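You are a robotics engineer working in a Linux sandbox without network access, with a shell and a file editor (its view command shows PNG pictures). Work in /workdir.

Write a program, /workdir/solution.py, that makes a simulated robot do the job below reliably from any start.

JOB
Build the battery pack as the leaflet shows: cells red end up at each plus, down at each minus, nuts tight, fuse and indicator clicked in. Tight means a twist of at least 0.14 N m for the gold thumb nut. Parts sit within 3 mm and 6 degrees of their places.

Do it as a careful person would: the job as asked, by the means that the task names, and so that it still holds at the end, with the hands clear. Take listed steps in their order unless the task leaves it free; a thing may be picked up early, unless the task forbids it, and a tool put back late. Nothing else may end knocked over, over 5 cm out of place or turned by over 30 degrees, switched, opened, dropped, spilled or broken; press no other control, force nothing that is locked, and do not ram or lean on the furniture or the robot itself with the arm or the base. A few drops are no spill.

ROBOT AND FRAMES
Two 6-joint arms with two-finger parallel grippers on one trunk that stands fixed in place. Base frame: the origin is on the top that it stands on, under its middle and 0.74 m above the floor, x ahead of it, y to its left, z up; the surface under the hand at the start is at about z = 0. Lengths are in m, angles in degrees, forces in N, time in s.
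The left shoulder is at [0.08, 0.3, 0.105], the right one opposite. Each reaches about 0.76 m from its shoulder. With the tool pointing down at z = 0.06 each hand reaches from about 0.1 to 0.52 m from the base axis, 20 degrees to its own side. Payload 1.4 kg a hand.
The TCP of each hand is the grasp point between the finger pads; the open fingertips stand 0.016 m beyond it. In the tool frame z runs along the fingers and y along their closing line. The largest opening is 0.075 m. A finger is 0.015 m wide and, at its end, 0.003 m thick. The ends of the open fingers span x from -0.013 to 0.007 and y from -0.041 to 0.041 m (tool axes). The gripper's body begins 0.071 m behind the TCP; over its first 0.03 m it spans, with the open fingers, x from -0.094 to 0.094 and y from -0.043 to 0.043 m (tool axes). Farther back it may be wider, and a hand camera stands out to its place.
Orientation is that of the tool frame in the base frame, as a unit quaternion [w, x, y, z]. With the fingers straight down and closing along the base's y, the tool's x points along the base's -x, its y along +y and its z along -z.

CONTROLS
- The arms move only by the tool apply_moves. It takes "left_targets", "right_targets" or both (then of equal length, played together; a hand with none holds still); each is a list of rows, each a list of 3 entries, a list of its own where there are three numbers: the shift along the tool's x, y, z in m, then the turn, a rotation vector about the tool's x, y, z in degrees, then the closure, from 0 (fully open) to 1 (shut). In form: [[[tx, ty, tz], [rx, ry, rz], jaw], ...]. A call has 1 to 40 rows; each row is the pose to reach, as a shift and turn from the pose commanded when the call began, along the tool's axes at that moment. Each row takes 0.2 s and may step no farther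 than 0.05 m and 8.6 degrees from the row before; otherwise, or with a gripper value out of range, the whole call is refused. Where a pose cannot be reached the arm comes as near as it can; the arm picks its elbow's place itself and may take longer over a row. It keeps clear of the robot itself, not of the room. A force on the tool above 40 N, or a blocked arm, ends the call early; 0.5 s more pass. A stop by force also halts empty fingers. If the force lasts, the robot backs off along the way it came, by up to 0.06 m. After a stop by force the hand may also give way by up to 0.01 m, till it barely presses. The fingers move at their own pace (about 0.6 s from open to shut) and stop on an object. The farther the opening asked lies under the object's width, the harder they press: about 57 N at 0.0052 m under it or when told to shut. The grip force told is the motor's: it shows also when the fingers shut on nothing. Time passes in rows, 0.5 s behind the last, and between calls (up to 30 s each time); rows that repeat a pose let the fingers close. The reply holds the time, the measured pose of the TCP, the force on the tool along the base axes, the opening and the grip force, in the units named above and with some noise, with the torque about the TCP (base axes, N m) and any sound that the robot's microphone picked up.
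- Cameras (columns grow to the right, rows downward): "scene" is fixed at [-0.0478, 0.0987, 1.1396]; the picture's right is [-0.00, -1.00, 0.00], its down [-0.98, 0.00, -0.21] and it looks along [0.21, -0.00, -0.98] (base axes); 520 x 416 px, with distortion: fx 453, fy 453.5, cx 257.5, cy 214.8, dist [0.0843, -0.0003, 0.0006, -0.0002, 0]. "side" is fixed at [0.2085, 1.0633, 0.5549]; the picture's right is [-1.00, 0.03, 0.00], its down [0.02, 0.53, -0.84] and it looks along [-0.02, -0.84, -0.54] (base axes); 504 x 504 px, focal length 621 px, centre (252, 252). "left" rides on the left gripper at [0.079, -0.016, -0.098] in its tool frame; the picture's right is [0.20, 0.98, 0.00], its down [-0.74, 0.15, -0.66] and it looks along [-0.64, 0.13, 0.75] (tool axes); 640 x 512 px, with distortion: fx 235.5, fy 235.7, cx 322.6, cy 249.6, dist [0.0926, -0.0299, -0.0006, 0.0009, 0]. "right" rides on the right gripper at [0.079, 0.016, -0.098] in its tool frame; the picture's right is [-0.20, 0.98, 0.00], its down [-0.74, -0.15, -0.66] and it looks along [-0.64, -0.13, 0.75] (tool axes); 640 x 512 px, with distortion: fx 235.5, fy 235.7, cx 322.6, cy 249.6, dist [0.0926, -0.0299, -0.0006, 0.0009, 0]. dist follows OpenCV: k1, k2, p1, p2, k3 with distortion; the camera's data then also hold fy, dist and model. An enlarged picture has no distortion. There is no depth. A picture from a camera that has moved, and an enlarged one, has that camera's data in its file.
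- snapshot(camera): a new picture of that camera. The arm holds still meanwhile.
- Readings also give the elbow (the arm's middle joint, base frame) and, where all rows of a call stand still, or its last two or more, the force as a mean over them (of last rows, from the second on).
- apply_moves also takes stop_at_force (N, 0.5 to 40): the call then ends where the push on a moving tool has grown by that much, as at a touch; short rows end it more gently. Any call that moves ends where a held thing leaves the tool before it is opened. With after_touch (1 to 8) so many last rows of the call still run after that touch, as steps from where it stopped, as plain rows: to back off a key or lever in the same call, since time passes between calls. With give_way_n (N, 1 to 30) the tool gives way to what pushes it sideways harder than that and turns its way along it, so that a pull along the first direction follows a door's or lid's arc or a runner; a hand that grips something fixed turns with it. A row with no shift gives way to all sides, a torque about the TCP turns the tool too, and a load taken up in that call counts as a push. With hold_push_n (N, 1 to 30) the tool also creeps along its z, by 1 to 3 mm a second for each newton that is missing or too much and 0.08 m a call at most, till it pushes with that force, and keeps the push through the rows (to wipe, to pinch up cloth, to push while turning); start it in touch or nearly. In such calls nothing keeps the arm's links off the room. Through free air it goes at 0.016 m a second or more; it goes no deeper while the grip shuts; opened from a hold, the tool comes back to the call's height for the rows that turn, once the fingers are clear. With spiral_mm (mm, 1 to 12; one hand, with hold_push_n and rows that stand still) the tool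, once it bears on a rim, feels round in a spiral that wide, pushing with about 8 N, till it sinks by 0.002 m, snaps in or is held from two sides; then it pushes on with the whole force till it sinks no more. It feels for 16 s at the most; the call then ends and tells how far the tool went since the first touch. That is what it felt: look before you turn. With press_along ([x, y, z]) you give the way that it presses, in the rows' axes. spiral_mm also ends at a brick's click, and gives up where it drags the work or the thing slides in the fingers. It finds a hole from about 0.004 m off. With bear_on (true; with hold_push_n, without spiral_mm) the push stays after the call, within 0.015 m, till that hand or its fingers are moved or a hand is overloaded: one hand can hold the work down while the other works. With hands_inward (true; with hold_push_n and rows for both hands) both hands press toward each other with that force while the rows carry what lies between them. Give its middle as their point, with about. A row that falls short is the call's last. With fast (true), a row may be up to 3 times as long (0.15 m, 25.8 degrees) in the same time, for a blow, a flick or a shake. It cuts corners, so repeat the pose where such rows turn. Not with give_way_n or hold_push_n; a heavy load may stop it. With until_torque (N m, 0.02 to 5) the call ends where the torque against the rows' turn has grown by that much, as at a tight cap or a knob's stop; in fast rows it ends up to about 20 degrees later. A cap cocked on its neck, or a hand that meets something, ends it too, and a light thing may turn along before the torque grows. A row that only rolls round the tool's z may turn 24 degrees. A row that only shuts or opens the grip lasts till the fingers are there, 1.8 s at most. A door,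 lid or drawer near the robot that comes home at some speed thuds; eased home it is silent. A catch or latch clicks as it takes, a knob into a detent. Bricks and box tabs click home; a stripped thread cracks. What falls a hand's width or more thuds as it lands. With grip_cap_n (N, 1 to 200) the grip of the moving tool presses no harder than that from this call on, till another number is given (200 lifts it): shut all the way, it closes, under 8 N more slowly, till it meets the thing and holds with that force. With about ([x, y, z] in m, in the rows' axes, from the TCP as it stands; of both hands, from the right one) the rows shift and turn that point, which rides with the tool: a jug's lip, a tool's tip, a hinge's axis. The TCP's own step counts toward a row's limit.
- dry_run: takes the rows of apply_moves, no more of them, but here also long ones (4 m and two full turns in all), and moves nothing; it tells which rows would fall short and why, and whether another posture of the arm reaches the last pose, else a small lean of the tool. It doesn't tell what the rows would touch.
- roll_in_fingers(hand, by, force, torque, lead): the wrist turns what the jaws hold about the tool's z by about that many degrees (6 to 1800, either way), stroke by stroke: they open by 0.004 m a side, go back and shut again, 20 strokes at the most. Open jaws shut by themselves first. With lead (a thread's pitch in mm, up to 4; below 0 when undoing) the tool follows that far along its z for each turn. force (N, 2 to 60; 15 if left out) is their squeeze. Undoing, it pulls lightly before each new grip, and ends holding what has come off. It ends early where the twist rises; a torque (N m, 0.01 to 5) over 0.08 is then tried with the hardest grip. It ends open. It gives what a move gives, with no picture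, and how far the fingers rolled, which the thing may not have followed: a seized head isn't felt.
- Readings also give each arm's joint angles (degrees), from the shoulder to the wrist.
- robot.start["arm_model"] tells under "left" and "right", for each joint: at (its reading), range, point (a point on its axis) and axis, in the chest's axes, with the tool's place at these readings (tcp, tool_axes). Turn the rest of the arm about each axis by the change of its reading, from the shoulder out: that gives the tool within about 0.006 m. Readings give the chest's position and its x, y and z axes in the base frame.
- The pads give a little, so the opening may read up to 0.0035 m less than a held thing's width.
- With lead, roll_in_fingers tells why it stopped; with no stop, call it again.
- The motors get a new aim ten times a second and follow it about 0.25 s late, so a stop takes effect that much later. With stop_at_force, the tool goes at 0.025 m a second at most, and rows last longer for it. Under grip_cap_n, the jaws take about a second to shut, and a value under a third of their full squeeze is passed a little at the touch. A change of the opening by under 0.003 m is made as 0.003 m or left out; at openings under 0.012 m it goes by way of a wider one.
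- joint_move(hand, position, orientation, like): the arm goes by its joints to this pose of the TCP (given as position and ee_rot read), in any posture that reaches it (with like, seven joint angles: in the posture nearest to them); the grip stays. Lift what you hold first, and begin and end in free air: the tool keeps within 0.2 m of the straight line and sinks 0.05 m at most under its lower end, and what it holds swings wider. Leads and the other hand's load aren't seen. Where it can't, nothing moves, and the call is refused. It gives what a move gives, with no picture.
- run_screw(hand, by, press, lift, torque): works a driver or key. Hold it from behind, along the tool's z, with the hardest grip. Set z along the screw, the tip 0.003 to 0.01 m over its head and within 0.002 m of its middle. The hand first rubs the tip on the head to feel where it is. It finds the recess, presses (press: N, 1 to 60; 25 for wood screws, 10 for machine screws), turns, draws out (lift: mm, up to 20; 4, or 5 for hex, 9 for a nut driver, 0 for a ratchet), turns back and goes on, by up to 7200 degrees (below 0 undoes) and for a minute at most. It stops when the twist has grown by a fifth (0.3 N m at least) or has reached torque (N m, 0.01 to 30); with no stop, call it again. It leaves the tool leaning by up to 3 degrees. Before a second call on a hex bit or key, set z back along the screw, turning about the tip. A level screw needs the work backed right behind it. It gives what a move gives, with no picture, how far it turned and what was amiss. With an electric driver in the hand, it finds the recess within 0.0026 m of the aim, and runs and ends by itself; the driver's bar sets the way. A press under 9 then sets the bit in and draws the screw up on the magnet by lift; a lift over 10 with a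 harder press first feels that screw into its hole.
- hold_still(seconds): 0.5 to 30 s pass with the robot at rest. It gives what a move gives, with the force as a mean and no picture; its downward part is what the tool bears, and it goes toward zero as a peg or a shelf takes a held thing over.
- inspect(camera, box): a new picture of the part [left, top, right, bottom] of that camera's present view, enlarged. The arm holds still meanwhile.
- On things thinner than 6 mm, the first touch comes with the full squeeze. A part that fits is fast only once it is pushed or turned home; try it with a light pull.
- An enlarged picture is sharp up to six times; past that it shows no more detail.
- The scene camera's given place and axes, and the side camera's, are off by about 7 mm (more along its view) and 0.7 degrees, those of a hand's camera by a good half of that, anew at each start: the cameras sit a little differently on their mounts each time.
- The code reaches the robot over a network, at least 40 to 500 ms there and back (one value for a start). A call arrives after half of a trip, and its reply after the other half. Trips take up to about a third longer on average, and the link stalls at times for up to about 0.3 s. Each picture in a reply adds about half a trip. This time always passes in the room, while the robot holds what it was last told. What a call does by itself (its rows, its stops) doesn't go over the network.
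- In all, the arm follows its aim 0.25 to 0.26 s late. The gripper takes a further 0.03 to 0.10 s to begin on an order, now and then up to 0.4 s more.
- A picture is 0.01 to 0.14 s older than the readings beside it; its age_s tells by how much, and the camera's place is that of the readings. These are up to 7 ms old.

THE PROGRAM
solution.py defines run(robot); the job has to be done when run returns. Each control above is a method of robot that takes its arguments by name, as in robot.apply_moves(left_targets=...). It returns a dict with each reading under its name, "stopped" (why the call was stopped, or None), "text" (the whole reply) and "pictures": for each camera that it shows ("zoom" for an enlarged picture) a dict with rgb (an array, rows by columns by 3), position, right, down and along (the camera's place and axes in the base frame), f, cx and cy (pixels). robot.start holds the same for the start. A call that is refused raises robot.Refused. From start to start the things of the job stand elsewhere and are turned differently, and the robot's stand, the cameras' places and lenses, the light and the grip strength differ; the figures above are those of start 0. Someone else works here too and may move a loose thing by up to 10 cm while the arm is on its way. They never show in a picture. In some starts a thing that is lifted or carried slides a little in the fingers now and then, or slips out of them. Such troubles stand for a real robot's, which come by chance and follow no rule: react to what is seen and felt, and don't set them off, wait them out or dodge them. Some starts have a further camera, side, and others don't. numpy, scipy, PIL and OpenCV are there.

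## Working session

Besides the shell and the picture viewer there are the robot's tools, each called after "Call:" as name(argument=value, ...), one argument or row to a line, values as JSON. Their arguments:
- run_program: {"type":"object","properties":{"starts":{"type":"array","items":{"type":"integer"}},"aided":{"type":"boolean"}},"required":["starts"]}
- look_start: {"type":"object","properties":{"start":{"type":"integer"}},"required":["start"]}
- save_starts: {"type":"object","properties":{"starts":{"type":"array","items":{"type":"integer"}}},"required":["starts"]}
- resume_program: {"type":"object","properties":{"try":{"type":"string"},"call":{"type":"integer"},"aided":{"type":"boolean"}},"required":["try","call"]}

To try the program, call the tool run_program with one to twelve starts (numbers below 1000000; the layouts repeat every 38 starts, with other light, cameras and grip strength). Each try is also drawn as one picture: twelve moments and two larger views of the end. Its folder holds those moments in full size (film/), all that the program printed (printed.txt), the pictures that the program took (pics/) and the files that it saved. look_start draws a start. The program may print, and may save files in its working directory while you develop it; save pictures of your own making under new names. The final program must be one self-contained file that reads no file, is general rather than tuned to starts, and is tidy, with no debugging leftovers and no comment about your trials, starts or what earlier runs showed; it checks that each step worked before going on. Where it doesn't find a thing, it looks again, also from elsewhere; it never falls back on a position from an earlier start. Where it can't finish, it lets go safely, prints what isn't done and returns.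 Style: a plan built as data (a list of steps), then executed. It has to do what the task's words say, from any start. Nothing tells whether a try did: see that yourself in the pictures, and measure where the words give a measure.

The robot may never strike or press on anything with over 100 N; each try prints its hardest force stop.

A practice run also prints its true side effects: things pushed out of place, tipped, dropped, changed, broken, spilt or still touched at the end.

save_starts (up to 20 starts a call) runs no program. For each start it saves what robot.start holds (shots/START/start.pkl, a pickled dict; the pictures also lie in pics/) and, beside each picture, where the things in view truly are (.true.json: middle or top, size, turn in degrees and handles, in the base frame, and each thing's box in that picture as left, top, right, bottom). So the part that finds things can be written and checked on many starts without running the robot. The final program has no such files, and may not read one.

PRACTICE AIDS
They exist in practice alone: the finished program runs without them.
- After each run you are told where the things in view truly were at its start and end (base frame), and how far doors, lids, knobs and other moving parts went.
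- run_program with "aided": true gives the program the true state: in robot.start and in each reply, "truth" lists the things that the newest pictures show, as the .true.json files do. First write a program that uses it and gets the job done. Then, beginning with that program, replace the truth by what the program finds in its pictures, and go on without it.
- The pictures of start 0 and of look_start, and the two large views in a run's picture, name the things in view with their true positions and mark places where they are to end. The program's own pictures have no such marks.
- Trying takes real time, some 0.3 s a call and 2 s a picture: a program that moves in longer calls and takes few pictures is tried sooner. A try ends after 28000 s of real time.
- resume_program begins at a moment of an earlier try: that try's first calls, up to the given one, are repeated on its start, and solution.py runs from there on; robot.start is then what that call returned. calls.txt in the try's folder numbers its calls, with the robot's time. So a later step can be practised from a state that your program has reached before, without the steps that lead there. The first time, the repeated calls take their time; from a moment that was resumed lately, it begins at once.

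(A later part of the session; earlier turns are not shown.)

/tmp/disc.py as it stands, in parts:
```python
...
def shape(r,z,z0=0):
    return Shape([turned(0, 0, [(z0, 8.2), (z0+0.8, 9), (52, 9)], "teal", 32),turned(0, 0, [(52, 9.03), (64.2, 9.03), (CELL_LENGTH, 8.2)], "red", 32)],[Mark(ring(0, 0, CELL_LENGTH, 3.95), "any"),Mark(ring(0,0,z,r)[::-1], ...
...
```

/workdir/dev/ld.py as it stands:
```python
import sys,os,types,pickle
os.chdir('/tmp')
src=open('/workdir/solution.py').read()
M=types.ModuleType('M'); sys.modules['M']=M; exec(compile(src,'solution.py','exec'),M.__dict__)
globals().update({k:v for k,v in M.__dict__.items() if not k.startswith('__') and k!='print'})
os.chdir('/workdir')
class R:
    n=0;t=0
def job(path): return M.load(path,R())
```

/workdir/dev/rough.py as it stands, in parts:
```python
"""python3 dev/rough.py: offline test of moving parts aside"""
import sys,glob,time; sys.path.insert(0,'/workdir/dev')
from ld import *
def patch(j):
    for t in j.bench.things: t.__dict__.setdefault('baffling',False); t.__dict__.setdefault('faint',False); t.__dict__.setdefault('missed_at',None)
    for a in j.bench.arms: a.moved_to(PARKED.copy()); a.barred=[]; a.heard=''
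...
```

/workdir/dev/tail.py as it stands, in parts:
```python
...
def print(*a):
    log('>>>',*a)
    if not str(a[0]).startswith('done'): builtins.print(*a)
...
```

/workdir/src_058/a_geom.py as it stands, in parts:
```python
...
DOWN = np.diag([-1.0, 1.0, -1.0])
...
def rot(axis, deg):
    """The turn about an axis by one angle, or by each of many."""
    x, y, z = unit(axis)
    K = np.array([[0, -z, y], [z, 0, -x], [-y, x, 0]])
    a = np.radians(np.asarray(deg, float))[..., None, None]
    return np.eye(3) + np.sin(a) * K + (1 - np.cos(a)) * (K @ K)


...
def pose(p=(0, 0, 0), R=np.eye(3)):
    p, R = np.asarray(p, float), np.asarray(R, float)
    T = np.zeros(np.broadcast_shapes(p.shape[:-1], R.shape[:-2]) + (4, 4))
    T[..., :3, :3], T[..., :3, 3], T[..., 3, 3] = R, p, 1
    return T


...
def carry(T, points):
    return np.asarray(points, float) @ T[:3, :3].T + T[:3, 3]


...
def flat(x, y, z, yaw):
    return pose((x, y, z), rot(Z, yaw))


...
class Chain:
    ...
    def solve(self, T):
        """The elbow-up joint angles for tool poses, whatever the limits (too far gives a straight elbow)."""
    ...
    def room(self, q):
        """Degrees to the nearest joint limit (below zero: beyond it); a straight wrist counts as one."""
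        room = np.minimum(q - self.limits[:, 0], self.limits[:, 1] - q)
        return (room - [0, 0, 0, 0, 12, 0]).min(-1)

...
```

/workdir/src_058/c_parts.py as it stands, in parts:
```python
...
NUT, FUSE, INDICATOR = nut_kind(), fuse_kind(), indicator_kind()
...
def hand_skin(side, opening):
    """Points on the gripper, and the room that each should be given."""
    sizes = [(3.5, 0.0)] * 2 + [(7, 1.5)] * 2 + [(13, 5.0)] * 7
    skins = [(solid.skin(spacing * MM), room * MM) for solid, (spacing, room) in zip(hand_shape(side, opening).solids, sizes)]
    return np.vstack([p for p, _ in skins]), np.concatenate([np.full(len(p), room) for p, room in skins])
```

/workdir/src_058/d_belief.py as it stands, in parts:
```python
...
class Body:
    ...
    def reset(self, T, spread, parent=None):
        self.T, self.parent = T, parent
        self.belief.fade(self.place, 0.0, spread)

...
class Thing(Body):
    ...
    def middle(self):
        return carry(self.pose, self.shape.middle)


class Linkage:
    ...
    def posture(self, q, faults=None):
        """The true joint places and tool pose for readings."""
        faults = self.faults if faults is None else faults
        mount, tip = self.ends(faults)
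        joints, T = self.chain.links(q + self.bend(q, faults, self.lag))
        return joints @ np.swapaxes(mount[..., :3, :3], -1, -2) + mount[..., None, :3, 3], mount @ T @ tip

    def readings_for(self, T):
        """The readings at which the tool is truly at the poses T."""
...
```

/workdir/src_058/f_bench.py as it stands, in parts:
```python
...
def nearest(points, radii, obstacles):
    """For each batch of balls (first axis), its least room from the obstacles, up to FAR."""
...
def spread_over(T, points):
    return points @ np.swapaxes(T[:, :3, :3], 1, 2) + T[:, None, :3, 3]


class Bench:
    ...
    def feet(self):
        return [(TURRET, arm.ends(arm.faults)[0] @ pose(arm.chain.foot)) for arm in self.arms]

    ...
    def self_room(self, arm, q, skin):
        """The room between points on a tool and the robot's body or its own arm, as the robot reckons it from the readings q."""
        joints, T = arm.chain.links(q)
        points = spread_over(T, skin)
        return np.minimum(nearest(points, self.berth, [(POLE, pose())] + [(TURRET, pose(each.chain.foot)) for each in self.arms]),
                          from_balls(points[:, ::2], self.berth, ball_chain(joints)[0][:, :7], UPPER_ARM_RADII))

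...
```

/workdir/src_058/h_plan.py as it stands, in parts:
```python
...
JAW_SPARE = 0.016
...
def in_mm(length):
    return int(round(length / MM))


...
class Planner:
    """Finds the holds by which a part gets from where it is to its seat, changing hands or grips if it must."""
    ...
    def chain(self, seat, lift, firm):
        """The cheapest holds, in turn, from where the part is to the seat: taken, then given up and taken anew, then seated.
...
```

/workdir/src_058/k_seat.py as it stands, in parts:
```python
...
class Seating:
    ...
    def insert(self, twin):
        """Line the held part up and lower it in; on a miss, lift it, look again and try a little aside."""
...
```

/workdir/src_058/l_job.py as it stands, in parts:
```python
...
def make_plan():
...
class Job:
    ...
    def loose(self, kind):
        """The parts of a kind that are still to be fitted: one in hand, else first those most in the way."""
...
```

Call:
run_program(
  starts=[155,182,216,217,218,219,222,224,226,227,192,195],
)

```text
start 155: the program ran to its end; ended at 1809 s after 1301 calls; force stops 0; side effects: none; picture: runs/058_start155/film.png
truly, at the start (base frame, m): pack base middle [0.301, 0.452, 0.046], turned -28.0 degrees; lithium cell middle [0.316, 0.317, 0.037], turned -79.0 degrees; lithium cell middle [0.327, 0.266, 0.037], turned -79.0 degrees; lithium cell middle [0.337, 0.215, 0.037], turned -79.0 degrees; lithium cell middle [0.369, 0.327, 0.037], turned -79.0 degrees; lithium cell middle [0.379, 0.276, 0.037], turned -79.0 degrees; lithium cell middle [0.39, 0.225, 0.037], turned -79.0 degrees; spacer frame middle [0.316, 0.742, 0.02], turned -84.0 degrees; contact bridge middle [0.386, 0.75, 0.021], turned -84.0 degrees;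 gold thumb nut middle [0.224, 0.33, 0.007], turned -104.0 degrees; gold thumb nut middle [0.226, 0.126, 0.007], turned 67.0 degrees; plug-in fuse middle [0.138, 0.683, 0.005], turned 108.0 degrees; charge indicator middle [0.1, 0.603, 0.008], turned -108.0 degrees; cell block middle [0.353, 0.271, 0.008], turned -79.0 degrees; switch plate middle [0.37, -0.185, 0.021], turned -90.0 degrees; plate rest middle [0.33, -0.185, 0.009], turned -90.0 degrees
truly, at the end (base frame, m): pack base middle [0.301, 0.452, 0.046], turned -29.0 degrees; lithium cell middle [0.251, 0.479, 0.04], turned -62.0 degrees; lithium cell middle [0.331, 0.435, 0.041], turned -152.0 degrees; lithium cell middle [0.311, 0.446, 0.041], turned -10.0 degrees; lithium cell middle [0.291, 0.458, 0.041], turned 28.0 degrees; lithium cell middle [0.271, 0.468, 0.04], turned 171.0 degrees; lithium cell middle [0.351, 0.424, 0.041], turned -115.0 degrees; spacer frame middle [0.301, 0.452, 0.052], turned 151.0 degrees; contact bridge middle [0.301, 0.451, 0.078], turned -29.0 degrees; gold thumb nut middle [0.229, 0.491, 0.089], turned 154.0 degrees; gold thumb nut middle [0.373, 0.413, 0.09], turned -140.0 degrees; plug-in fuse middle [0.269, 0.469, 0.088], turned -29.0 degrees; charge indicator middle [0.327, 0.437, 0.087], turned -29.0 degrees; keypad case middle [0.33, -0.43, 0.011], turned -90.0 degrees; fuse holder middle [0.255, 0.675, 0.005], turned -90.0 degrees; cell block middle [0.353, 0.271, 0.008], turned -79.0 degrees
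END calls 1301 t 1808.5 real 2675

start 182: the program ran to its end; ended at 2084 s after 1667 calls; force stops 0; side effects: none; picture: runs/058_start182/film.png
truly, at the start (base frame, m): pack base middle [0.33, 0.632, 0.046], turned 3.0 degrees; lithium cell middle [0.419, 0.388, 0.033], turned -126.0 degrees; lithium cell middle [0.374, 0.281, 0.037], turned -86.0 degrees; lithium cell middle [0.378, 0.229, 0.037], turned -86.0 degrees; lithium cell middle [0.425, 0.337, 0.037], turned -86.0 degrees; lithium cell middle [0.428, 0.285, 0.037], turned -86.0 degrees; lithium cell middle [0.432, 0.233, 0.037], turned -86.0 degrees; spacer frame middle [0.341, 0.84, 0.02], turned -84.0 degrees; contact bridge middle [0.411, 0.848, 0.021], turned -84.0 degrees; gold thumb nut middle [0.19, 0.394, 0.007], turned -175.0 degrees; gold thumb nut middle [0.364, 0.399, 0.007], turned -101.0 degrees; plug-in fuse middle [0.195, 0.811, 0.005], turned -81.0 degrees; charge indicator middle [0.125, 0.622, 0.008], turned 131.0 degrees; cell block middle [0.401, 0.283, 0.008], turned -86.0 degrees; keypad case middle [0.33, -0.33, 0.011], turned -90.0 degrees; leaflet middle [0.594, -0.33, 0.133], turned -90.0 degrees
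truly, at the end (base frame, m): pack base middle [0.33, 0.631, 0.046], turned 7.0 degrees; lithium cell middle [0.274, 0.624, 0.041], turned -134.0 degrees; lithium cell middle [0.364, 0.634, 0.04], turned -34.0 degrees; lithium cell middle [0.342, 0.632, 0.041], turned -43.0 degrees; lithium cell middle [0.319, 0.63, 0.041], turned -34.0 degrees; lithium cell middle [0.296, 0.627, 0.041], turned -162.0 degrees; lithium cell middle [0.387, 0.638, 0.04], turned 108.0 degrees; spacer frame middle [0.33, 0.631, 0.052], turned -173.0 degrees; contact bridge middle [0.33, 0.631, 0.078], turned 7.0 degrees; gold thumb nut middle [0.412, 0.64, 0.089], turned 115.0 degrees; gold thumb nut middle [0.249, 0.621, 0.09], turned -169.0 degrees; plug-in fuse middle [0.295, 0.627, 0.088], turned 7.0 degrees; charge indicator middle [0.36, 0.635, 0.087], turned 7.0 degrees; keypad case middle [0.33, -0.33, 0.011], turned -90.0 degrees; switch holder middle [0.395, -0.565, 0.005], turned -90.0 degrees; cell block middle [0.4, 0.282, 0.008], turned -87.0 degrees
cell red end down at minus 2: the robot itself is in the right arm's way
indicator clicked in: the indicator has not clicked in
END calls 1667 t 2083.8 real 2998

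start 216: the program ran to its end; ended at 1453 s after 1214 calls; force stops 0; side effects: none; picture: runs/058_start216/film.png
truly, at the start (base frame, m): pack base middle [0.322, 0.217, 0.046], turned 74.0 degrees; lithium cell middle [0.37, 0.047, 0.037], turned -79.0 degrees; lithium cell middle [0.381, -0.004, 0.037], turned -79.0 degrees; lithium cell middle [0.391, -0.055, 0.037], turned -79.0 degrees; lithium cell middle [0.423, 0.058, 0.037], turned -79.0 degrees; lithium cell middle [0.434, 0.007, 0.037], turned -79.0 degrees; lithium cell middle [0.444, -0.044, 0.037], turned -79.0 degrees; spacer frame middle [0.349, 0.461, 0.02], turned -110.0 degrees; contact bridge middle [0.415, 0.438, 0.021], turned -110.0 degrees; gold thumb nut middle [0.165, 0.124, 0.007], turned -107.0 degrees; gold thumb nut middle [0.317, 0.021, 0.007], turned 154.0 degrees; plug-in fuse middle [0.155, 0.398, 0.005], turned 39.0 degrees; charge indicator middle [0.213, 0.346, 0.008], turned 144.0 degrees; switch plate middle [0.37, -0.385, 0.021], turned -90.0 degrees; plate rest middle [0.33, -0.385, 0.009], turned -90.0 degrees; keypad board middle [0.29, -0.385, 0.027], turned -90.0 degrees
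truly, at the end (base frame, m): pack base middle [0.321, 0.217, 0.046], turned 73.0 degrees; lithium cell middle [0.305, 0.163, 0.04], turned 159.0 degrees; lithium cell middle [0.332, 0.251, 0.04], turned -51.0 degrees; lithium cell middle [0.325, 0.228, 0.041], turned 107.0 degrees; lithium cell middle [0.318, 0.206, 0.04], turned -67.0 degrees; lithium cell middle [0.311, 0.184, 0.04], turned 17.0 degrees; lithium cell middle [0.338, 0.273, 0.041], turned 2.0 degrees; spacer frame middle [0.322, 0.217, 0.052], turned -107.0 degrees; contact bridge middle [0.322, 0.217, 0.078], turned 73.0 degrees; gold thumb nut middle [0.297, 0.139, 0.089], turned -111.0 degrees; gold thumb nut middle [0.346, 0.296, 0.089], turned -125.0 degrees; plug-in fuse middle [0.311, 0.183, 0.088], turned -107.0 degrees; charge indicator middle [0.331, 0.246, 0.087], turned 73.0 degrees; keypad board middle [0.29, -0.385, 0.027], turned -90.0 degrees; fuse holder middle [0.255, 0.475, 0.005], turned -90.0 degrees; plate rest middle [0.33, -0.385, 0.009], turned -90.0 degrees
END calls 1214 t 1452.6 real 2372

start 217: the program ran to its end; ended at 1387 s after 1278 calls; force stops 0; side effects: none; picture: runs/058_start217/film.png
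truly, at the start (base frame, m): pack base middle [0.278, 0.049, 0.046], turned 24.0 degrees; lithium cell middle [0.337, -0.104, 0.037], turned -95.0 degrees; lithium cell middle [0.333, -0.156, 0.037], turned -95.0 degrees; lithium cell middle [0.328, -0.208, 0.037], turned -95.0 degrees; lithium cell middle [0.391, -0.109, 0.037], turned -95.0 degrees; lithium cell middle [0.386, -0.161, 0.037], turned -95.0 degrees; lithium cell middle [0.382, -0.213, 0.037], turned -95.0 degrees; spacer frame middle [0.264, 0.297, 0.02], turned -90.0 degrees; contact bridge middle [0.334, 0.297, 0.021], turned -90.0 degrees; gold thumb nut middle [0.305, -0.05, 0.007], turned -85.0 degrees; gold thumb nut middle [0.219, -0.183, 0.007], turned -111.0 degrees; plug-in fuse middle [0.126, 0.199, 0.005], turned 167.0 degrees; charge indicator middle [0.324, 0.18, 0.008], turned 168.0 degrees; frame rest middle [0.299, 0.297, 0.008], turned -90.0 degrees; cell block middle [0.36, -0.158, 0.008], turned -95.0 degrees; fuse holder middle [0.205, 0.325, 0.005], turned -90.0 degrees
truly, at the end (base frame, m): pack base middle [0.273, 0.057, 0.046], turned 29.0 degrees; lithium cell middle [0.223, 0.029, 0.041], turned -82.0 degrees; lithium cell middle [0.303, 0.074, 0.04], turned -66.0 degrees; lithium cell middle [0.283, 0.063, 0.041], turned 63.0 degrees; lithium cell middle [0.263, 0.051, 0.041], turned -66.0 degrees; lithium cell middle [0.243, 0.04, 0.041], turned -11.0 degrees; lithium cell middle [0.323, 0.085, 0.04], turned -72.0 degrees; spacer frame middle [0.273, 0.057, 0.052], turned 29.0 degrees; contact bridge middle [0.273, 0.057, 0.078], turned 29.0 degrees; gold thumb nut middle [0.201, 0.017, 0.09], turned -7.0 degrees; gold thumb nut middle [0.344, 0.096, 0.089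], turned -22.0 degrees; plug-in fuse middle [0.241, 0.04, 0.088], turned -151.0 degrees; charge indicator middle [0.299, 0.072, 0.087], turned 29.0 degrees; fuse holder middle [0.205, 0.325, 0.005], turned -90.0 degrees; keypad board middle [0.24, -0.535, 0.027], turned -90.0 degrees; plate rest middle [0.28, -0.535, 0.009], turned -90.0 degrees
nut 1 on its stud: the robot itself is in the right arm's way
fuse clicked in: the fuse was moved to where it can be gripped
END calls 1278 t 1386.5 real 2260

start 218: the program ran to its end; ended at 1499 s after 1346 calls; force stops 0; side effects: none; picture: runs/058_start218/film.png
truly, at the start (base frame, m): pack base middle [0.301, 0.049, 0.046], turned -20.0 degrees; lithium cell middle [0.357, -0.102, 0.037], turned -117.0 degrees; lithium cell middle [0.334, -0.149, 0.037], turned -117.0 degrees; lithium cell middle [0.31, -0.195, 0.037], turned -117.0 degrees; lithium cell middle [0.405, -0.127, 0.037], turned -117.0 degrees; lithium cell middle [0.382, -0.173, 0.037], turned -117.0 degrees; lithium cell middle [0.358, -0.219, 0.037], turned -117.0 degrees; spacer frame middle [0.323, 0.293, 0.02], turned -91.0 degrees; contact bridge middle [0.393, 0.291, 0.021], turned -91.0 degrees; gold thumb nut middle [0.148, 0.014, 0.007], turned 8.0 degrees; gold thumb nut middle [0.253, -0.107, 0.007], turned -56.0 degrees; plug-in fuse middle [0.157, 0.337, 0.005], turned -111.0 degrees; charge indicator middle [0.338, 0.153, 0.008], turned -20.0 degrees; frame rest middle [0.358, 0.292, 0.008], turned -91.0 degrees; fuse holder middle [0.255, 0.275, 0.005], turned -90.0 degrees; cell block middle [0.358, -0.161, 0.008], turned -117.0 degrees
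truly, at the end (base frame, m): pack base middle [0.3, 0.05, 0.046], turned -20.0 degrees; lithium cell middle [0.246, 0.07, 0.04], turned -91.0 degrees; lithium cell middle [0.289, 0.054, 0.041], turned -91.0 degrees; lithium cell middle [0.31, 0.046, 0.041], turned -24.0 degrees; lithium cell middle [0.332, 0.038, 0.041], turned -106.0 degrees; lithium cell middle [0.267, 0.061, 0.04], turned -84.0 degrees; lithium cell middle [0.354, 0.03, 0.041], turned -41.0 degrees; spacer frame middle [0.3, 0.05, 0.052], turned 160.0 degrees; contact bridge middle [0.3, 0.049, 0.078], turned -20.0 degrees; gold thumb nut middle [0.223, 0.078, 0.089], turned -72.0 degrees; gold thumb nut middle [0.377, 0.022, 0.09], turned -157.0 degrees; plug-in fuse middle [0.266, 0.062, 0.088], turned 160.0 degrees; charge indicator middle [0.328, 0.039, 0.087], turned -20.0 degrees; fuse holder middle [0.255, 0.275, 0.005], turned -90.0 degrees; keypad board middle [0.29, -0.585, 0.027], turned -90.0 degrees; plate rest middle [0.33, -0.585, 0.009], turned -90.0 degrees
cell red end up at plus 3: the right arm was stopped: stopped in row 6 (right hand): the held thing left the tool; the commanded pose is now the measured one
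fuse clicked in: the fuse was moved to where it can be gripped
END calls 1346 t 1499.2 real 2374

start 219: the program ran to its end; ended at 1463 s after 1326 calls; force stops 0; side effects: none; picture: runs/058_start219/film.png
truly, at the start (base frame, m): pack base middle [0.268, 0.016, 0.046], turned 102.0 degrees; lithium cell middle [0.324, -0.141, 0.037], turned -90.0 degrees; lithium cell middle [0.324, -0.193, 0.037], turned -90.0 degrees; lithium cell middle [0.324, -0.245, 0.037], turned -90.0 degrees; lithium cell middle [0.378, -0.141, 0.037], turned -90.0 degrees; lithium cell middle [0.378, -0.193, 0.037], turned -90.0 degrees; lithium cell middle [0.29, -0.351, 0.033], turned -131.0 degrees; spacer frame middle [0.268, 0.247, 0.02], turned -99.0 degrees; contact bridge middle [0.338, 0.237, 0.021], turned -99.0 degrees; gold thumb nut middle [0.244, -0.199, 0.007], turned -37.0 degrees; gold thumb nut middle [0.238, -0.282, 0.007], turned -94.0 degrees; plug-in fuse middle [0.103, 0.155, 0.005], turned 118.0 degrees; charge indicator middle [0.185, 0.069, 0.008], turned 79.0 degrees; frame rest middle [0.303, 0.242, 0.008], turned -99.0 degrees; cell block middle [0.351, -0.193, 0.008], turned -90.0 degrees; fuse holder middle [0.205, 0.225, 0.005], turned -90.0 degrees
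truly, at the end (base frame, m): pack base middle [0.268, 0.016, 0.046], turned 101.0 degrees; lithium cell middle [0.28, -0.04, 0.04], turned 27.0 degrees; lithium cell middle [0.262, 0.051, 0.04], turned -64.0 degrees; lithium cell middle [0.257, 0.073, 0.04], turned -123.0 degrees; lithium cell middle [0.271, 0.005, 0.04], turned -63.0 degrees; lithium cell middle [0.266, 0.027, 0.04], turned -65.0 degrees; lithium cell middle [0.275, -0.018, 0.04], turned -98.0 degrees; spacer frame middle [0.268, 0.016, 0.052], turned -79.0 degrees; contact bridge middle [0.268, 0.016, 0.078], turned 101.0 degrees; gold thumb nut middle [0.285, -0.064, 0.089], turned -82.0 degrees; gold thumb nut middle [0.252, 0.097, 0.089], turned 76.0 degrees; plug-in fuse middle [0.275, -0.019, 0.088], turned 101.0 degrees; charge indicator middle [0.263, 0.046, 0.087], turned 101.0 degrees; keypad board middle [0.24, -0.635, 0.027], turned -90.0 degrees; fuse holder middle [0.205, 0.225, 0.005], turned -90.0 degrees; plate rest middle [0.28, -0.635, 0.009], turned -90.0 degrees
fuse clicked in: the fuse was moved to where it can be gripped
END calls 1326 t 1462.7 real 2264

start 222: the program ran to its end; ended at 1764 s after 1373 calls; force stops 0; side effects: none; picture: runs/058_start222/film.png
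truly, at the start (base frame, m): pack base middle [0.229, 0.158, 0.046], turned 8.0 degrees; lithium cell middle [0.388, 0.01, 0.037], turned -101.0 degrees; lithium cell middle [0.379, -0.041, 0.037], turned -101.0 degrees; lithium cell middle [0.22, -0.119, 0.033], turned 80.0 degrees; lithium cell middle [0.441, 0.0, 0.037], turned -101.0 degrees; lithium cell middle [0.432, -0.051, 0.037], turned -101.0 degrees; lithium cell middle [0.304, -0.18, 0.033], turned -29.0 degrees; spacer frame middle [0.36, 0.345, 0.02], turned -106.0 degrees; contact bridge middle [0.427, 0.326, 0.021], turned -106.0 degrees; gold thumb nut middle [0.29, -0.004, 0.007], turned 177.0 degrees; gold thumb nut middle [0.218, -0.011, 0.007], turned -114.0 degrees; plug-in fuse middle [0.176, 0.36, 0.005], turned -95.0 degrees; charge indicator middle [0.159, 0.244, 0.008], turned -71.0 degrees; frame rest middle [0.394, 0.335, 0.008], turned -106.0 degrees; fuse holder middle [0.255, 0.375, 0.005], turned -90.0 degrees; switch plate middle [0.37, -0.485, 0.021], turned -90.0 degrees
truly, at the end (base frame, m): pack base middle [0.228, 0.158, 0.046], turned 7.0 degrees; lithium cell middle [0.262, 0.162, 0.04], turned 132.0 degrees; lithium cell middle [0.194, 0.153, 0.041], turned -116.0 degrees; lithium cell middle [0.24, 0.16, 0.041], turned 154.0 degrees; lithium cell middle [0.285, 0.165, 0.04], turned 2.0 degrees; lithium cell middle [0.217, 0.156, 0.041], turned 9.0 degrees; spacer frame middle [0.228, 0.158, 0.052], turned -173.0 degrees; contact bridge middle [0.228, 0.158, 0.078], turned 7.0 degrees; gold thumb nut middle [0.31, 0.168, 0.089], turned 161.0 degrees; gold thumb nut middle [0.147, 0.147, 0.09], turned -81.0 degrees; plug-in fuse middle [0.193, 0.154, 0.088],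 turned 7.0 degrees; charge indicator middle [0.258, 0.162, 0.087], turned 7.0 degrees; fuse holder middle [0.255, 0.375, 0.005], turned -90.0 degrees; keypad board middle [0.29, -0.485, 0.027], turned -90.0 degrees; plate rest middle [0.33, -0.485, 0.009], turned -90.0 degrees; switch plate middle [0.37, -0.485, 0.021], turned -90.0 degrees
fuse clicked in: the fuse is not where it was
END calls 1373 t 1763.8 real 2657

start 224: the program ran to its end; ended at 1412 s after 1278 calls; force stops 0; side effects: none; picture: runs/058_start224/film.png
truly, at the start (base frame, m): pack base middle [0.308, -0.047, 0.046], turned 177.0 degrees; lithium cell middle [0.352, -0.154, 0.037], turned -115.0 degrees; lithium cell middle [0.33, -0.201, 0.037], turned -115.0 degrees; lithium cell middle [0.308, -0.248, 0.037], turned -115.0 degrees; lithium cell middle [0.401, -0.176, 0.037], turned -115.0 degrees; lithium cell middle [0.379, -0.223, 0.037], turned -115.0 degrees; lithium cell middle [0.357, -0.271, 0.037], turned -115.0 degrees; spacer frame middle [0.278, 0.185, 0.02], turned -86.0 degrees; contact bridge middle [0.348, 0.19, 0.021], turned -86.0 degrees; gold thumb nut middle [0.124, -0.112, 0.007], turned -122.0 degrees; gold thumb nut middle [0.185, -0.199, 0.007], turned 14.0 degrees; plug-in fuse middle [0.155, 0.275, 0.005], turned -157.0 degrees; charge indicator middle [0.133, 0.118, 0.011], turned 138.0 degrees; cell block middle [0.355, -0.212, 0.008], turned -115.0 degrees; frame rest middle [0.313, 0.187, 0.008], turned -86.0 degrees; fuse holder middle [0.18, 0.144, 0.005], turned -112.0 degrees
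truly, at the end (base frame, m): pack base middle [0.308, -0.045, 0.046], turned 177.0 degrees; lithium cell middle [0.365, -0.048, 0.041], turned 2.0 degrees; lithium cell middle [0.319, -0.045, 0.041], turned -178.0 degrees; lithium cell middle [0.296, -0.045, 0.041], turned 36.0 degrees; lithium cell middle [0.273, -0.044, 0.04], turned -148.0 degrees; lithium cell middle [0.342, -0.047, 0.041], turned 7.0 degrees; lithium cell middle [0.25, -0.042, 0.04], turned -38.0 degrees; spacer frame middle [0.308, -0.045, 0.052], turned -3.0 degrees; contact bridge middle [0.308, -0.046, 0.078], turned 177.0 degrees; gold thumb nut middle [0.39, -0.049, 0.09], turned -15.0 degrees; gold thumb nut middle [0.226, -0.041, 0.089], turned 13.0 degrees; plug-in fuse middle [0.344, -0.048, 0.088], turned -3.0 degrees; charge indicator middle [0.278, -0.044, 0.087], turned 177.0 degrees; keypad board middle [0.24, -0.635, 0.027], turned -90.0 degrees; plate rest middle [0.28, -0.635, 0.009], turned -90.0 degrees; switch plate middle [0.32, -0.635, 0.021], turned -90.0 degrees
fuse clicked in: the fuse was moved to where it can be gripped
END calls 1278 t 1412.0 real 2301

start 226: the program ran to its end; ended at 1769 s after 1418 calls; force stops 0; side effects: none; picture: runs/058_start226/film.png
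truly, at the start (base frame, m): pack base middle [0.31, 0.038, 0.046], turned 36.0 degrees; lithium cell middle [0.338, -0.182, 0.037], turned -67.0 degrees; lithium cell middle [0.358, -0.23, 0.037], turned -67.0 degrees; lithium cell middle [0.378, -0.278, 0.037], turned -67.0 degrees; lithium cell middle [0.388, -0.161, 0.037], turned -67.0 degrees; lithium cell middle [0.408, -0.209, 0.037], turned -67.0 degrees; lithium cell middle [0.428, -0.257, 0.037], turned -67.0 degrees; spacer frame middle [0.326, 0.283, 0.02], turned -77.0 degrees; contact bridge middle [0.394, 0.299, 0.021], turned -77.0 degrees; gold thumb nut middle [0.146, -0.097, 0.007], turned 167.0 degrees; gold thumb nut middle [0.25, -0.245, 0.007], turned -64.0 degrees; plug-in fuse middle [0.214, 0.364, 0.005], turned 102.0 degrees; charge indicator middle [0.207, 0.218, 0.008], turned 17.0 degrees; frame rest middle [0.36, 0.291, 0.008], turned -77.0 degrees; cell block middle [0.383, -0.22, 0.008], turned -67.0 degrees; fuse holder middle [0.255, 0.275, 0.005], turned -90.0 degrees
truly, at the end (base frame, m): pack base middle [0.309, 0.04, 0.046], turned 35.0 degrees; lithium cell middle [0.3, 0.034, 0.041], turned -31.0 degrees; lithium cell middle [0.281, 0.02, 0.041], turned -108.0 degrees; lithium cell middle [0.356, 0.074, 0.04], turned -2.0 degrees; lithium cell middle [0.263, 0.007, 0.041], turned -32.0 degrees; lithium cell middle [0.337, 0.06, 0.041], turned -32.0 degrees; lithium cell middle [0.319, 0.047, 0.041], turned -47.0 degrees; spacer frame middle [0.31, 0.041, 0.052], turned -145.0 degrees; contact bridge middle [0.309, 0.041, 0.078], turned 35.0 degrees; gold thumb nut middle [0.242, -0.007, 0.09], turned -140.0 degrees; gold thumb nut middle [0.376, 0.087, 0.089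], turned 40.0 degrees; plug-in fuse middle [0.279, 0.02, 0.088], turned 35.0 degrees; charge indicator middle [0.333, 0.058, 0.087], turned 35.0 degrees; keypad board middle [0.29, -0.585, 0.027], turned -90.0 degrees; fuse holder middle [0.255, 0.275, 0.005], turned -90.0 degrees; plate rest middle [0.33, -0.585, 0.009], turned -90.0 degrees
fuse clicked in: the fuse is not where it was
END calls 1418 t 1768.7 real 2632

start 227: the program ran to its end; ended at 1998 s after 1304 calls; force stops 0; side effects: none; picture: runs/058_start227/film.png
truly, at the start (base frame, m): pack base middle [0.18, 0.055, 0.046], turned -99.0 degrees; lithium cell middle [0.292, -0.05, 0.037], turned -64.0 degrees; lithium cell middle [0.314, -0.097, 0.037], turned -64.0 degrees; lithium cell middle [0.337, -0.144, 0.037], turned -64.0 degrees; lithium cell middle [0.341, -0.026, 0.037], turned -64.0 degrees; lithium cell middle [0.363, -0.073, 0.037], turned -64.0 degrees; lithium cell middle [0.321, -0.304, 0.033], turned 1.0 degrees; spacer frame middle [0.368, 0.209, 0.02], turned -88.0 degrees; contact bridge middle [0.438, 0.212, 0.021], turned -88.0 degrees; gold thumb nut middle [0.117, -0.092, 0.007], turned 104.0 degrees; gold thumb nut middle [0.269, -0.224, 0.007], turned -105.0 degrees; plug-in fuse middle [0.158, 0.351, 0.005], turned 109.0 degrees; charge indicator middle [0.157, 0.202, 0.008], turned -47.0 degrees; frame rest middle [0.403, 0.21, 0.008], turned -88.0 degrees; fuse holder middle [0.255, 0.275, 0.005], turned -90.0 degrees; cell block middle [0.339, -0.085, 0.008], turned -64.0 degrees
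truly, at the end (base frame, m): pack base middle [0.182, 0.054, 0.046], turned -100.0 degrees; lithium cell middle [0.192, 0.11, 0.04], turned -135.0 degrees; lithium cell middle [0.176, 0.021, 0.04], turned -29.0 degrees; lithium cell middle [0.172, -0.003, 0.04], turned 22.0 degrees; lithium cell middle [0.184, 0.065, 0.04], turned -165.0 degrees; lithium cell middle [0.189, 0.088, 0.04], turned -96.0 degrees; lithium cell middle [0.18, 0.042, 0.04], turned 138.0 degrees; spacer frame middle [0.182, 0.054, 0.052], turned -100.0 degrees; contact bridge middle [0.183, 0.054, 0.078], turned -100.0 degrees; gold thumb nut middle [0.197, 0.135, 0.089], turned 75.0 degrees; gold thumb nut middle [0.168, -0.027, 0.089], turned -67.0 degrees; plug-in fuse middle [0.189, 0.089, 0.088], turned -100.0 degrees; charge indicator middle [0.177, 0.025, 0.087], turned -100.0 degrees; fuse holder middle [0.255, 0.275, 0.005], turned -90.0 degrees; keypad board middle [0.29, -0.585, 0.027], turned -90.0 degrees; plate rest middle [0.33, -0.585, 0.009], turned -90.0 degrees
fuse clicked in: the fuse was moved to where it can be gripped
END calls 1304 t 1997.4 real 2865

start 192: the program ran to its end; ended at 1693 s after 1354 calls; force stops 0; side effects: none; picture: runs/058_start192/film.png
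truly, at the start (base frame, m): pack base middle [0.356, 0.07, 0.046], turned 4.0 degrees; lithium cell middle [0.268, -0.072, 0.033], turned 95.0 degrees; lithium cell middle [0.347, -0.167, 0.037], turned -75.0 degrees; lithium cell middle [0.361, -0.217, 0.037], turned -75.0 degrees; lithium cell middle [0.386, -0.103, 0.037], turned -75.0 degrees; lithium cell middle [0.399, -0.153, 0.037], turned -75.0 degrees; lithium cell middle [0.413, -0.203, 0.037], turned -75.0 degrees; spacer frame middle [0.353, 0.265, 0.02], turned -98.0 degrees; contact bridge middle [0.422, 0.256, 0.021], turned -98.0 degrees; gold thumb nut middle [0.261, -0.224, 0.007], turned -92.0 degrees; gold thumb nut middle [0.123, -0.186, 0.007], turned 115.0 degrees; plug-in fuse middle [0.203, 0.304, 0.005], turned -86.0 degrees; charge indicator middle [0.159, 0.135, 0.008], turned 114.0 degrees; frame rest middle [0.388, 0.26, 0.008], turned -98.0 degrees; cell block middle [0.373, -0.16, 0.008], turned -75.0 degrees; fuse holder middle [0.255, 0.225, 0.005], turned -90.0 degrees
truly, at the end (base frame, m): pack base middle [0.355, 0.072, 0.046], turned 3.0 degrees; lithium cell middle [0.298, 0.07, 0.041], turned 98.0 degrees; lithium cell middle [0.321, 0.071, 0.041], turned 2.0 degrees; lithium cell middle [0.413, 0.075, 0.04], turned -13.0 degrees; lithium cell middle [0.344, 0.072, 0.041], turned -57.0 degrees; lithium cell middle [0.39, 0.074, 0.04], turned -56.0 degrees; lithium cell middle [0.367, 0.073, 0.041], turned -119.0 degrees; spacer frame middle [0.355, 0.073, 0.052], turned -177.0 degrees; contact bridge middle [0.355, 0.073, 0.078], turned 3.0 degrees; gold thumb nut middle [0.274, 0.068, 0.09], turned -73.0 degrees; gold thumb nut middle [0.437, 0.076, 0.089],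 turned 111.0 degrees; plug-in fuse middle [0.319, 0.071, 0.088], turned 3.0 degrees; charge indicator middle [0.385, 0.074, 0.087], turned 3.0 degrees; keypad board middle [0.29, -0.635, 0.027], turned -90.0 degrees; fuse holder middle [0.255, 0.225, 0.005], turned -90.0 degrees; plate rest middle [0.33, -0.635, 0.009], turned -90.0 degrees
cell red end down at minus 3: the right arm was stopped: stopped in row 7 (right hand): the held thing left the tool; the commanded pose is now the measured one
END calls 1354 t 1692.8 real 2544

start 195: the program ran to its end; ended at 1730 s after 1768 calls; force stops 0; side effects: none; picture: runs/058_start195/film.png
truly, at the start (base frame, m): pack base middle [0.312, -0.031, 0.046], turned 4.0 degrees; lithium cell middle [0.398, -0.216, 0.037], turned -108.0 degrees; lithium cell middle [0.382, -0.265, 0.037], turned -108.0 degrees; lithium cell middle [0.365, -0.315, 0.037], turned -108.0 degrees; lithium cell middle [0.449, -0.233, 0.037], turned -108.0 degrees; lithium cell middle [0.433, -0.282, 0.037], turned -108.0 degrees; lithium cell middle [0.416, -0.332, 0.037], turned -108.0 degrees; spacer frame middle [0.315, 0.242, 0.02], turned -89.0 degrees; contact bridge middle [0.385, 0.242, 0.021], turned -89.0 degrees; gold thumb nut middle [0.091, -0.169, 0.007], turned -29.0 degrees; gold thumb nut middle [0.289, -0.341, 0.007], turned -22.0 degrees; plug-in fuse middle [0.191, 0.302, 0.005], turned 178.0 degrees; charge indicator middle [0.092, 0.164, 0.008], turned -146.0 degrees; cell block middle [0.407, -0.274, 0.008], turned -108.0 degrees; frame rest middle [0.35, 0.242, 0.008], turned -89.0 degrees; fuse holder middle [0.255, 0.175, 0.005], turned -90.0 degrees
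truly, at the end (base frame, m): pack base middle [0.314, -0.031, 0.046], turned 5.0 degrees; lithium cell middle [0.257, -0.036, 0.041], turned -7.0 degrees; lithium cell middle [0.348, -0.028, 0.04], turned -74.0 degrees; lithium cell middle [0.325, -0.03, 0.04], turned 22.0 degrees; lithium cell middle [0.303, -0.032, 0.041], turned -178.0 degrees; lithium cell middle [0.28, -0.034, 0.04], turned 22.0 degrees; lithium cell middle [0.371, -0.026, 0.04], turned 11.0 degrees; spacer frame middle [0.314, -0.031, 0.052], turned 5.0 degrees; contact bridge middle [0.314, -0.03, 0.078], turned 5.0 degrees; gold thumb nut middle [0.396, -0.024, 0.089], turned 164.0 degrees; gold thumb nut middle [0.232, -0.038, 0.09], turned 28.0 degrees; plug-in fuse middle [0.11, 0.303, 0.005], turned 89.0 degrees; charge indicator middle [0.092, 0.164, 0.008], turned -146.0 degrees; blue plug middle [0.201, 0.629, 0.007], turned -90.0 degrees; signal generator middle [0.325, 0.675, 0.048], turned -90.0 degrees; fuse holder middle [0.255, 0.175, 0.005], turned -90.0 degrees
cell red end up at plus 1: the right arm was stopped: stopped in row 7 (right hand): the held thing left the tool; the commanded pose is now the measured one
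fuse clicked in: the left arm was stopped: stopped in row 17 (left hand): the held thing left the tool; the commanded pose is now the measured one
fuse clicked in: no hand can take the fuse
fuse clicked in: the fuse is not where it was
fuse clicked in: the fuse is not where it was
fuse clicked in: the fuse is not where it was
fuse clicked in: no hand can take the fuse
fuse clicked in: no hand can take the fuse
fuse clicked in: no hand can take the fuse
fuse clicked in: the fuse is not where it was
fuse clicked in: no hand can take the fuse
fuse clicked in: the fuse is not where it was
fuse clicked in: the fuse is not where it was
gave up: the fuse is not where it was
not done: fuse clicked in; indicator clicked in
END calls 1768 t 1729.5 real 2749
```

```bash
cd /workdir; grep -v "find\|creep\| pack" runs/058_start195/log.txt | sed -n '/STEP 11/,$p' | cut -c1-190 | head -90; ls runs/058_start195 | grep -v "^v\|^f[0-9]" | tail -20
```

```text
c1222 t1343 STEP 11 fuse clicked in real 2264
c1229 t1353   found ['fuse'] missing []
c1229 t1353   plan fuse [195.4  260.84   5.05] L+100@12~Rf+0@19  8.3 15s
c1232 t1369     look l fus 0.98/123 d1.8 a1.8
c1236 t1372     look l fus 0.98/123 d0.5 a0.5
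c1239 t1375     gripped w 24.2 F 54
c1241 t1377     look l fus 0.98/90 d0.4 a0.8
c1241 t1377   plan fuse [192.97 263.36  35.42] L+100@11~Rf+0@19  7.8 2s
c1243 t1384    !! apply_moves {'heard': 'thud'} stopped in row 17 (left hand): the held thing left the tool; the commanded pose is now the measured one
c1243 t1384 >>> fuse clicked in: the left arm was stopped: stopped in row 17 (left hand): the held thing left the tool; the commanded pose is now the measured one
c1259 t1393   found [] missing ['fuse']
c1272 t1402   found [] missing ['fuse']
c1281 t1402   found [] missing ['fuse']
c1290 t1402   found ['fuse'] missing []
c1295 t1416   found ['fuse'] missing []
c1295 t1416 >>> fuse clicked in: no hand can take the fuse
c1302 t1435   found [] missing ['fuse']
c1302 t1435 >>> fuse clicked in: the fuse is not where it was
c1317 t1441   found [] missing ['fuse']
c1330 t1450   found [] missing ['fuse']
c1339 t1450   found ['fuse'] missing []
c1346 t1465   found [] missing ['fuse']
c1346 t1465 >>> fuse clicked in: the fuse is not where it was
c1361 t1472   found [] missing ['fuse']
c1374 t1481   found [] missing ['fuse']
c1383 t1481   found [] missing ['fuse']
c1392 t1481   found ['fuse'] missing []
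c1397 t1496   found [] missing ['fuse']
c1397 t1496 >>> fuse clicked in: the fuse is not where it was
c1412 t1503   found [] missing ['fuse']
c1425 t1512   found [] missing ['fuse']
c1434 t1512   found [] missing ['fuse']
c1443 t1512   found ['fuse'] missing []
c1450 t1530   found ['fuse'] missing []
c1450 t1530 >>> fuse clicked in: no hand can take the fuse
c1457 t1545   found ['fuse'] missing []
c1457 t1545 >>> fuse clicked in: no hand can take the fuse
c1464 t1558   found ['fuse'] missing []
c1464 t1558 >>> fuse clicked in: no hand can take the fuse
c1471 t1574   found [] missing ['fuse']
c1471 t1574 >>> fuse clicked in: the fuse is not where it was
c1486 t1584   found [] missing ['fuse']
c1499 t1593   found [] missing ['fuse']
c1508 t1593   found [] missing ['fuse']
c1517 t1593   found [] missing ['fuse']
c1526 t1593   found [] missing ['fuse']
c1539 t1610   found [] missing ['fuse']
c1548 t1610   found [] missing ['fuse']
c1557 t1610   found [] missing ['fuse']
c1566 t1610   found [] missing ['fuse']
c1579 t1628   found [] missing ['fuse']
c1588 t1628   found [] missing ['fuse']
c1597 t1628   found [] missing ['fuse']
c1606 t1628   found [] missing ['fuse']
c1623 t1651   found [] missing ['fuse']
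c1632 t1651   found [] missing ['fuse']
c1641 t1651   found [] missing ['fuse']
c1650 t1651   found ['fuse'] missing []
c1655 t1666   found ['fuse'] missing []
c1655 t1666 >>> fuse clicked in: no hand can take the fuse
c1662 t1679   found [] missing ['fuse']
c1662 t1679 >>> fuse clicked in: the fuse is not where it was
c1677 t1685   found [] missing ['fuse']
c1690 t1694   found [] missing ['fuse']
c1699 t1694   found [] missing ['fuse']
c1708 t1694   found [] missing ['fuse']
c1717 t1694   found [] missing ['fuse']
c1730 t1710   found [] missing ['fuse']
c1739 t1710   found [] missing ['fuse']
c1748 t1710   found [] missing ['fuse']
c1757 t1710   found ['fuse'] missing []
c1762 t1724   found [] missing ['fuse']
c1762 t1724 >>> fuse clicked in: the fuse is not where it was
c1762 t1724 >>> gave up: the fuse is not where it was
c1762 t1724 >>> not done: fuse clicked in; indicator clicked in
c1768 t1730 END real 2749
m1346_fus.pkl
m1397_fus.pkl
m1471_fus.pkl
m1655_fus.pkl
m1662_fus.pkl
m1762_fus.pkl
pics
printed.txt
s10_746.pkl
s11_1222.pkl
s1_136.pkl
s2_170.pkl
s3_206.pkl
s4_267.pkl
s5_319.pkl
s6_383.pkl
s7_415.pkl
s8_449.pkl
s9_580.pkl
solution.py
```

View /workdir/runs/058_start195/film.png

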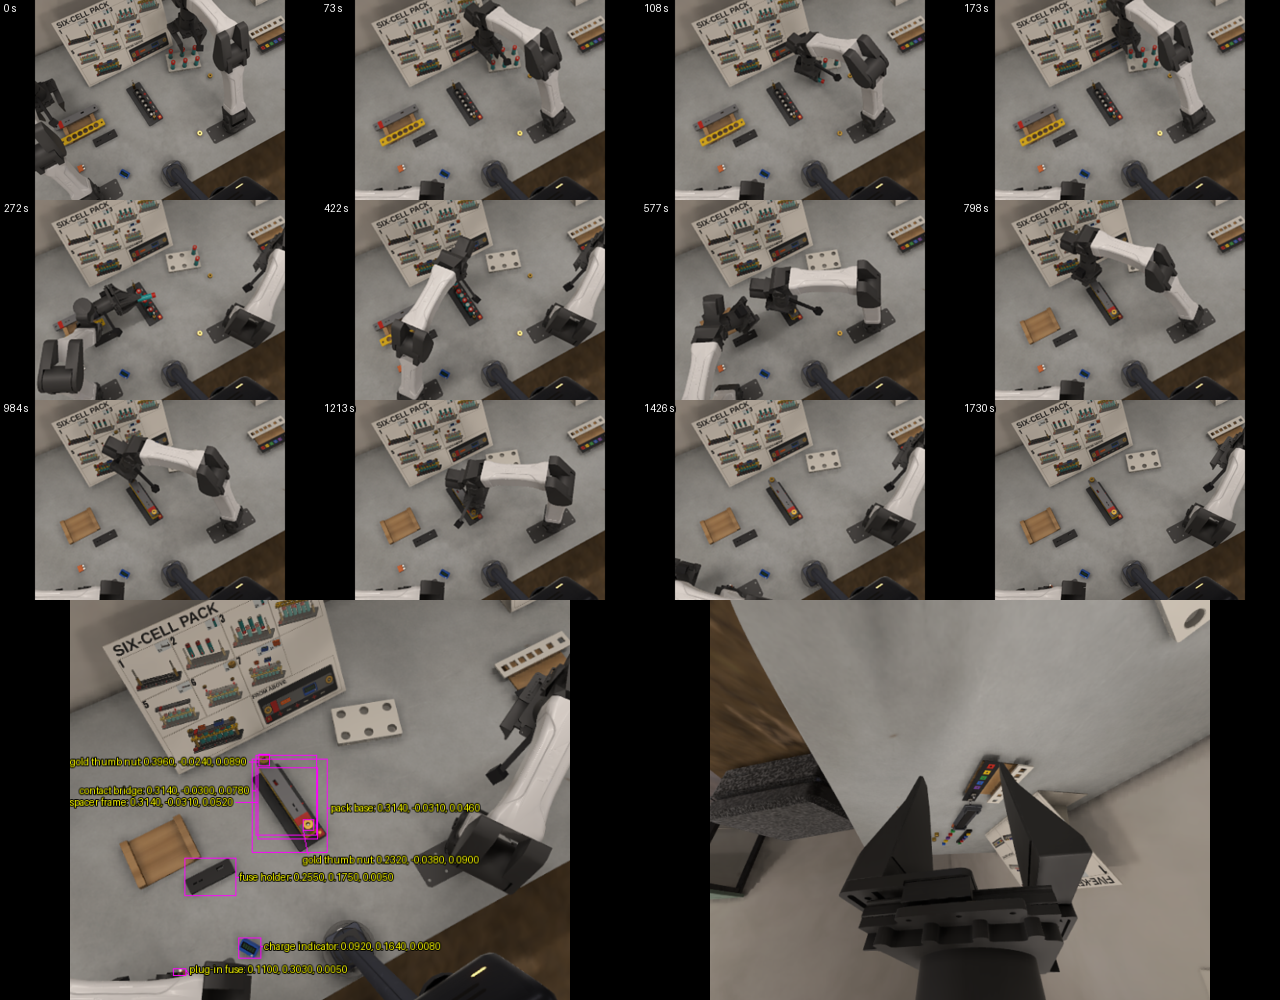

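```bash
cd /workdir; grep -n "^ *124[0-5]\b" runs/058_start195/calls.txt | cut -c1-400; cat > /tmp/p195.py <<'E'
import sys,glob,time; sys.path.insert(0,'/workdir/dev')
from rough import *
j=job('/workdir/runs/058_start195/s11_1222.pkl'); patch(j); b=j.bench; step=make_plan()[11]
th=j.loose(FUSE)[0]
print([a.chain.limits.tolist() for a in b.arms][0])
print([f[1][:3,3] for f in b.feet()])
for yaw in (89,269):
  th.reset(flat(0.110,0.303,0,yaw)@FUSE.rests[0],np.eye(6)*1e-8)
  p=Planner(b,th); b.berth=-0.003
  corners=carry(th.pose,th.shape.corners)
  res=[]
  for arm in b.arms:
    for y,t,s in itertools.product(range(0,360,10),range(-80,81,10),(0,15,-15,30,-30)):
        R=rot(Z,y)@rot(Y,t)@rot(X,s)@DOWN
        T=pose(np.r_[th.middle[:2],0.006],R)@pose((0,0,-0.014))
        q=arm.chain.solve(T); r=arm.chain.room(q)
        if r>0:
            q=arm.readings_for(T)[None]
            width=np.ptp(corners@R[:,1]); o=in_mm(width+JAW_SPARE)
            skin,mg=hand_skin(arm.side,o); J,TT=arm.posture(q); pts=spread_over(TT,skin)
            res.append((round(float(b.room(arm,q,o,p.obstacles)[0])*1000,1),arm.side,y,t,s,round(float(r),1),o,'table %.1f feet %.1f self %.1f'%((pts[...,2]-mg).min()*1000,nearest(pts,0,b.feet())[0]*1000,b.self_room(arm,q,skin)[0]*1000)))
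  res.sort(key=lambda r:-r[0]); print(len(res))
  for r in res[:8]: print(r)
  for r in [r for r in res if r[1]=='left'][:4]: print(r)
  break
E
OMP_NUM_THREADS=1 python3 /tmp/p195.py
```

```text
1240:1240 1377.0 s apply_moves
1241:1241 1377.2 s inspect
1242:1242 1380.3 s dry_run
1243:1243 1384.2 s apply_moves
1244:1244 1385.2 s hold_still
1245:1245 1386.3 s apply_moves
[[-148.0, 173.0], [-88.0, 118.0], [26.752355201765425, 175.0], [-88.0, 88.0], [2.0, 178.0], [-118.0, 118.0]]
[array([ 0.07,  0.27, -0.  ]), array([ 0.08, -0.33, -0.  ])]
2202
(-4.1, 'left', 50, 20, 15, 22.1, 48, 'table -3.6 feet -8.1 self -4.1')
(-5.7, 'left', 350, 20, -15, 22.8, 43, 'table -3.0 feet -10.2 self -5.7')
(-6.0, 'left', 60, 20, 15, 21.9, 48, 'table -3.6 feet -11.2 self -6.0')
(-6.1, 'left', 340, 30, -15, 21.6, 45, 'table -3.3 feet -13.1 self -5.2')
(-6.9, 'left', 50, 10, 15, 21.6, 48, 'table -3.5 feet -12.4 self -6.9')
(-6.9, 'left', 340, 20, -15, 22.6, 45, 'table -3.3 feet -13.9 self -6.2')
(-8.0, 'left', 350, 20, -30, 20.8, 43, 'table -8.0 feet -8.2 self -2.1')
(-8.2, 'left', 20, 20, 30, 20.7, 44, 'table -8.2 feet -6.3 self -6.2')
(-4.1, 'left', 50, 20, 15, 22.1, 48, 'table -3.6 feet -8.1 self -4.1')
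(-5.7, 'left', 350, 20, -15, 22.8, 43, 'table -3.0 feet -10.2 self -5.7')
(-6.0, 'left', 60, 20, 15, 21.9, 48, 'table -3.6 feet -11.2 self -6.0')
(-6.1, 'left', 340, 30, -15, 21.6, 45, 'table -3.3 feet -13.1 self -5.2')
```

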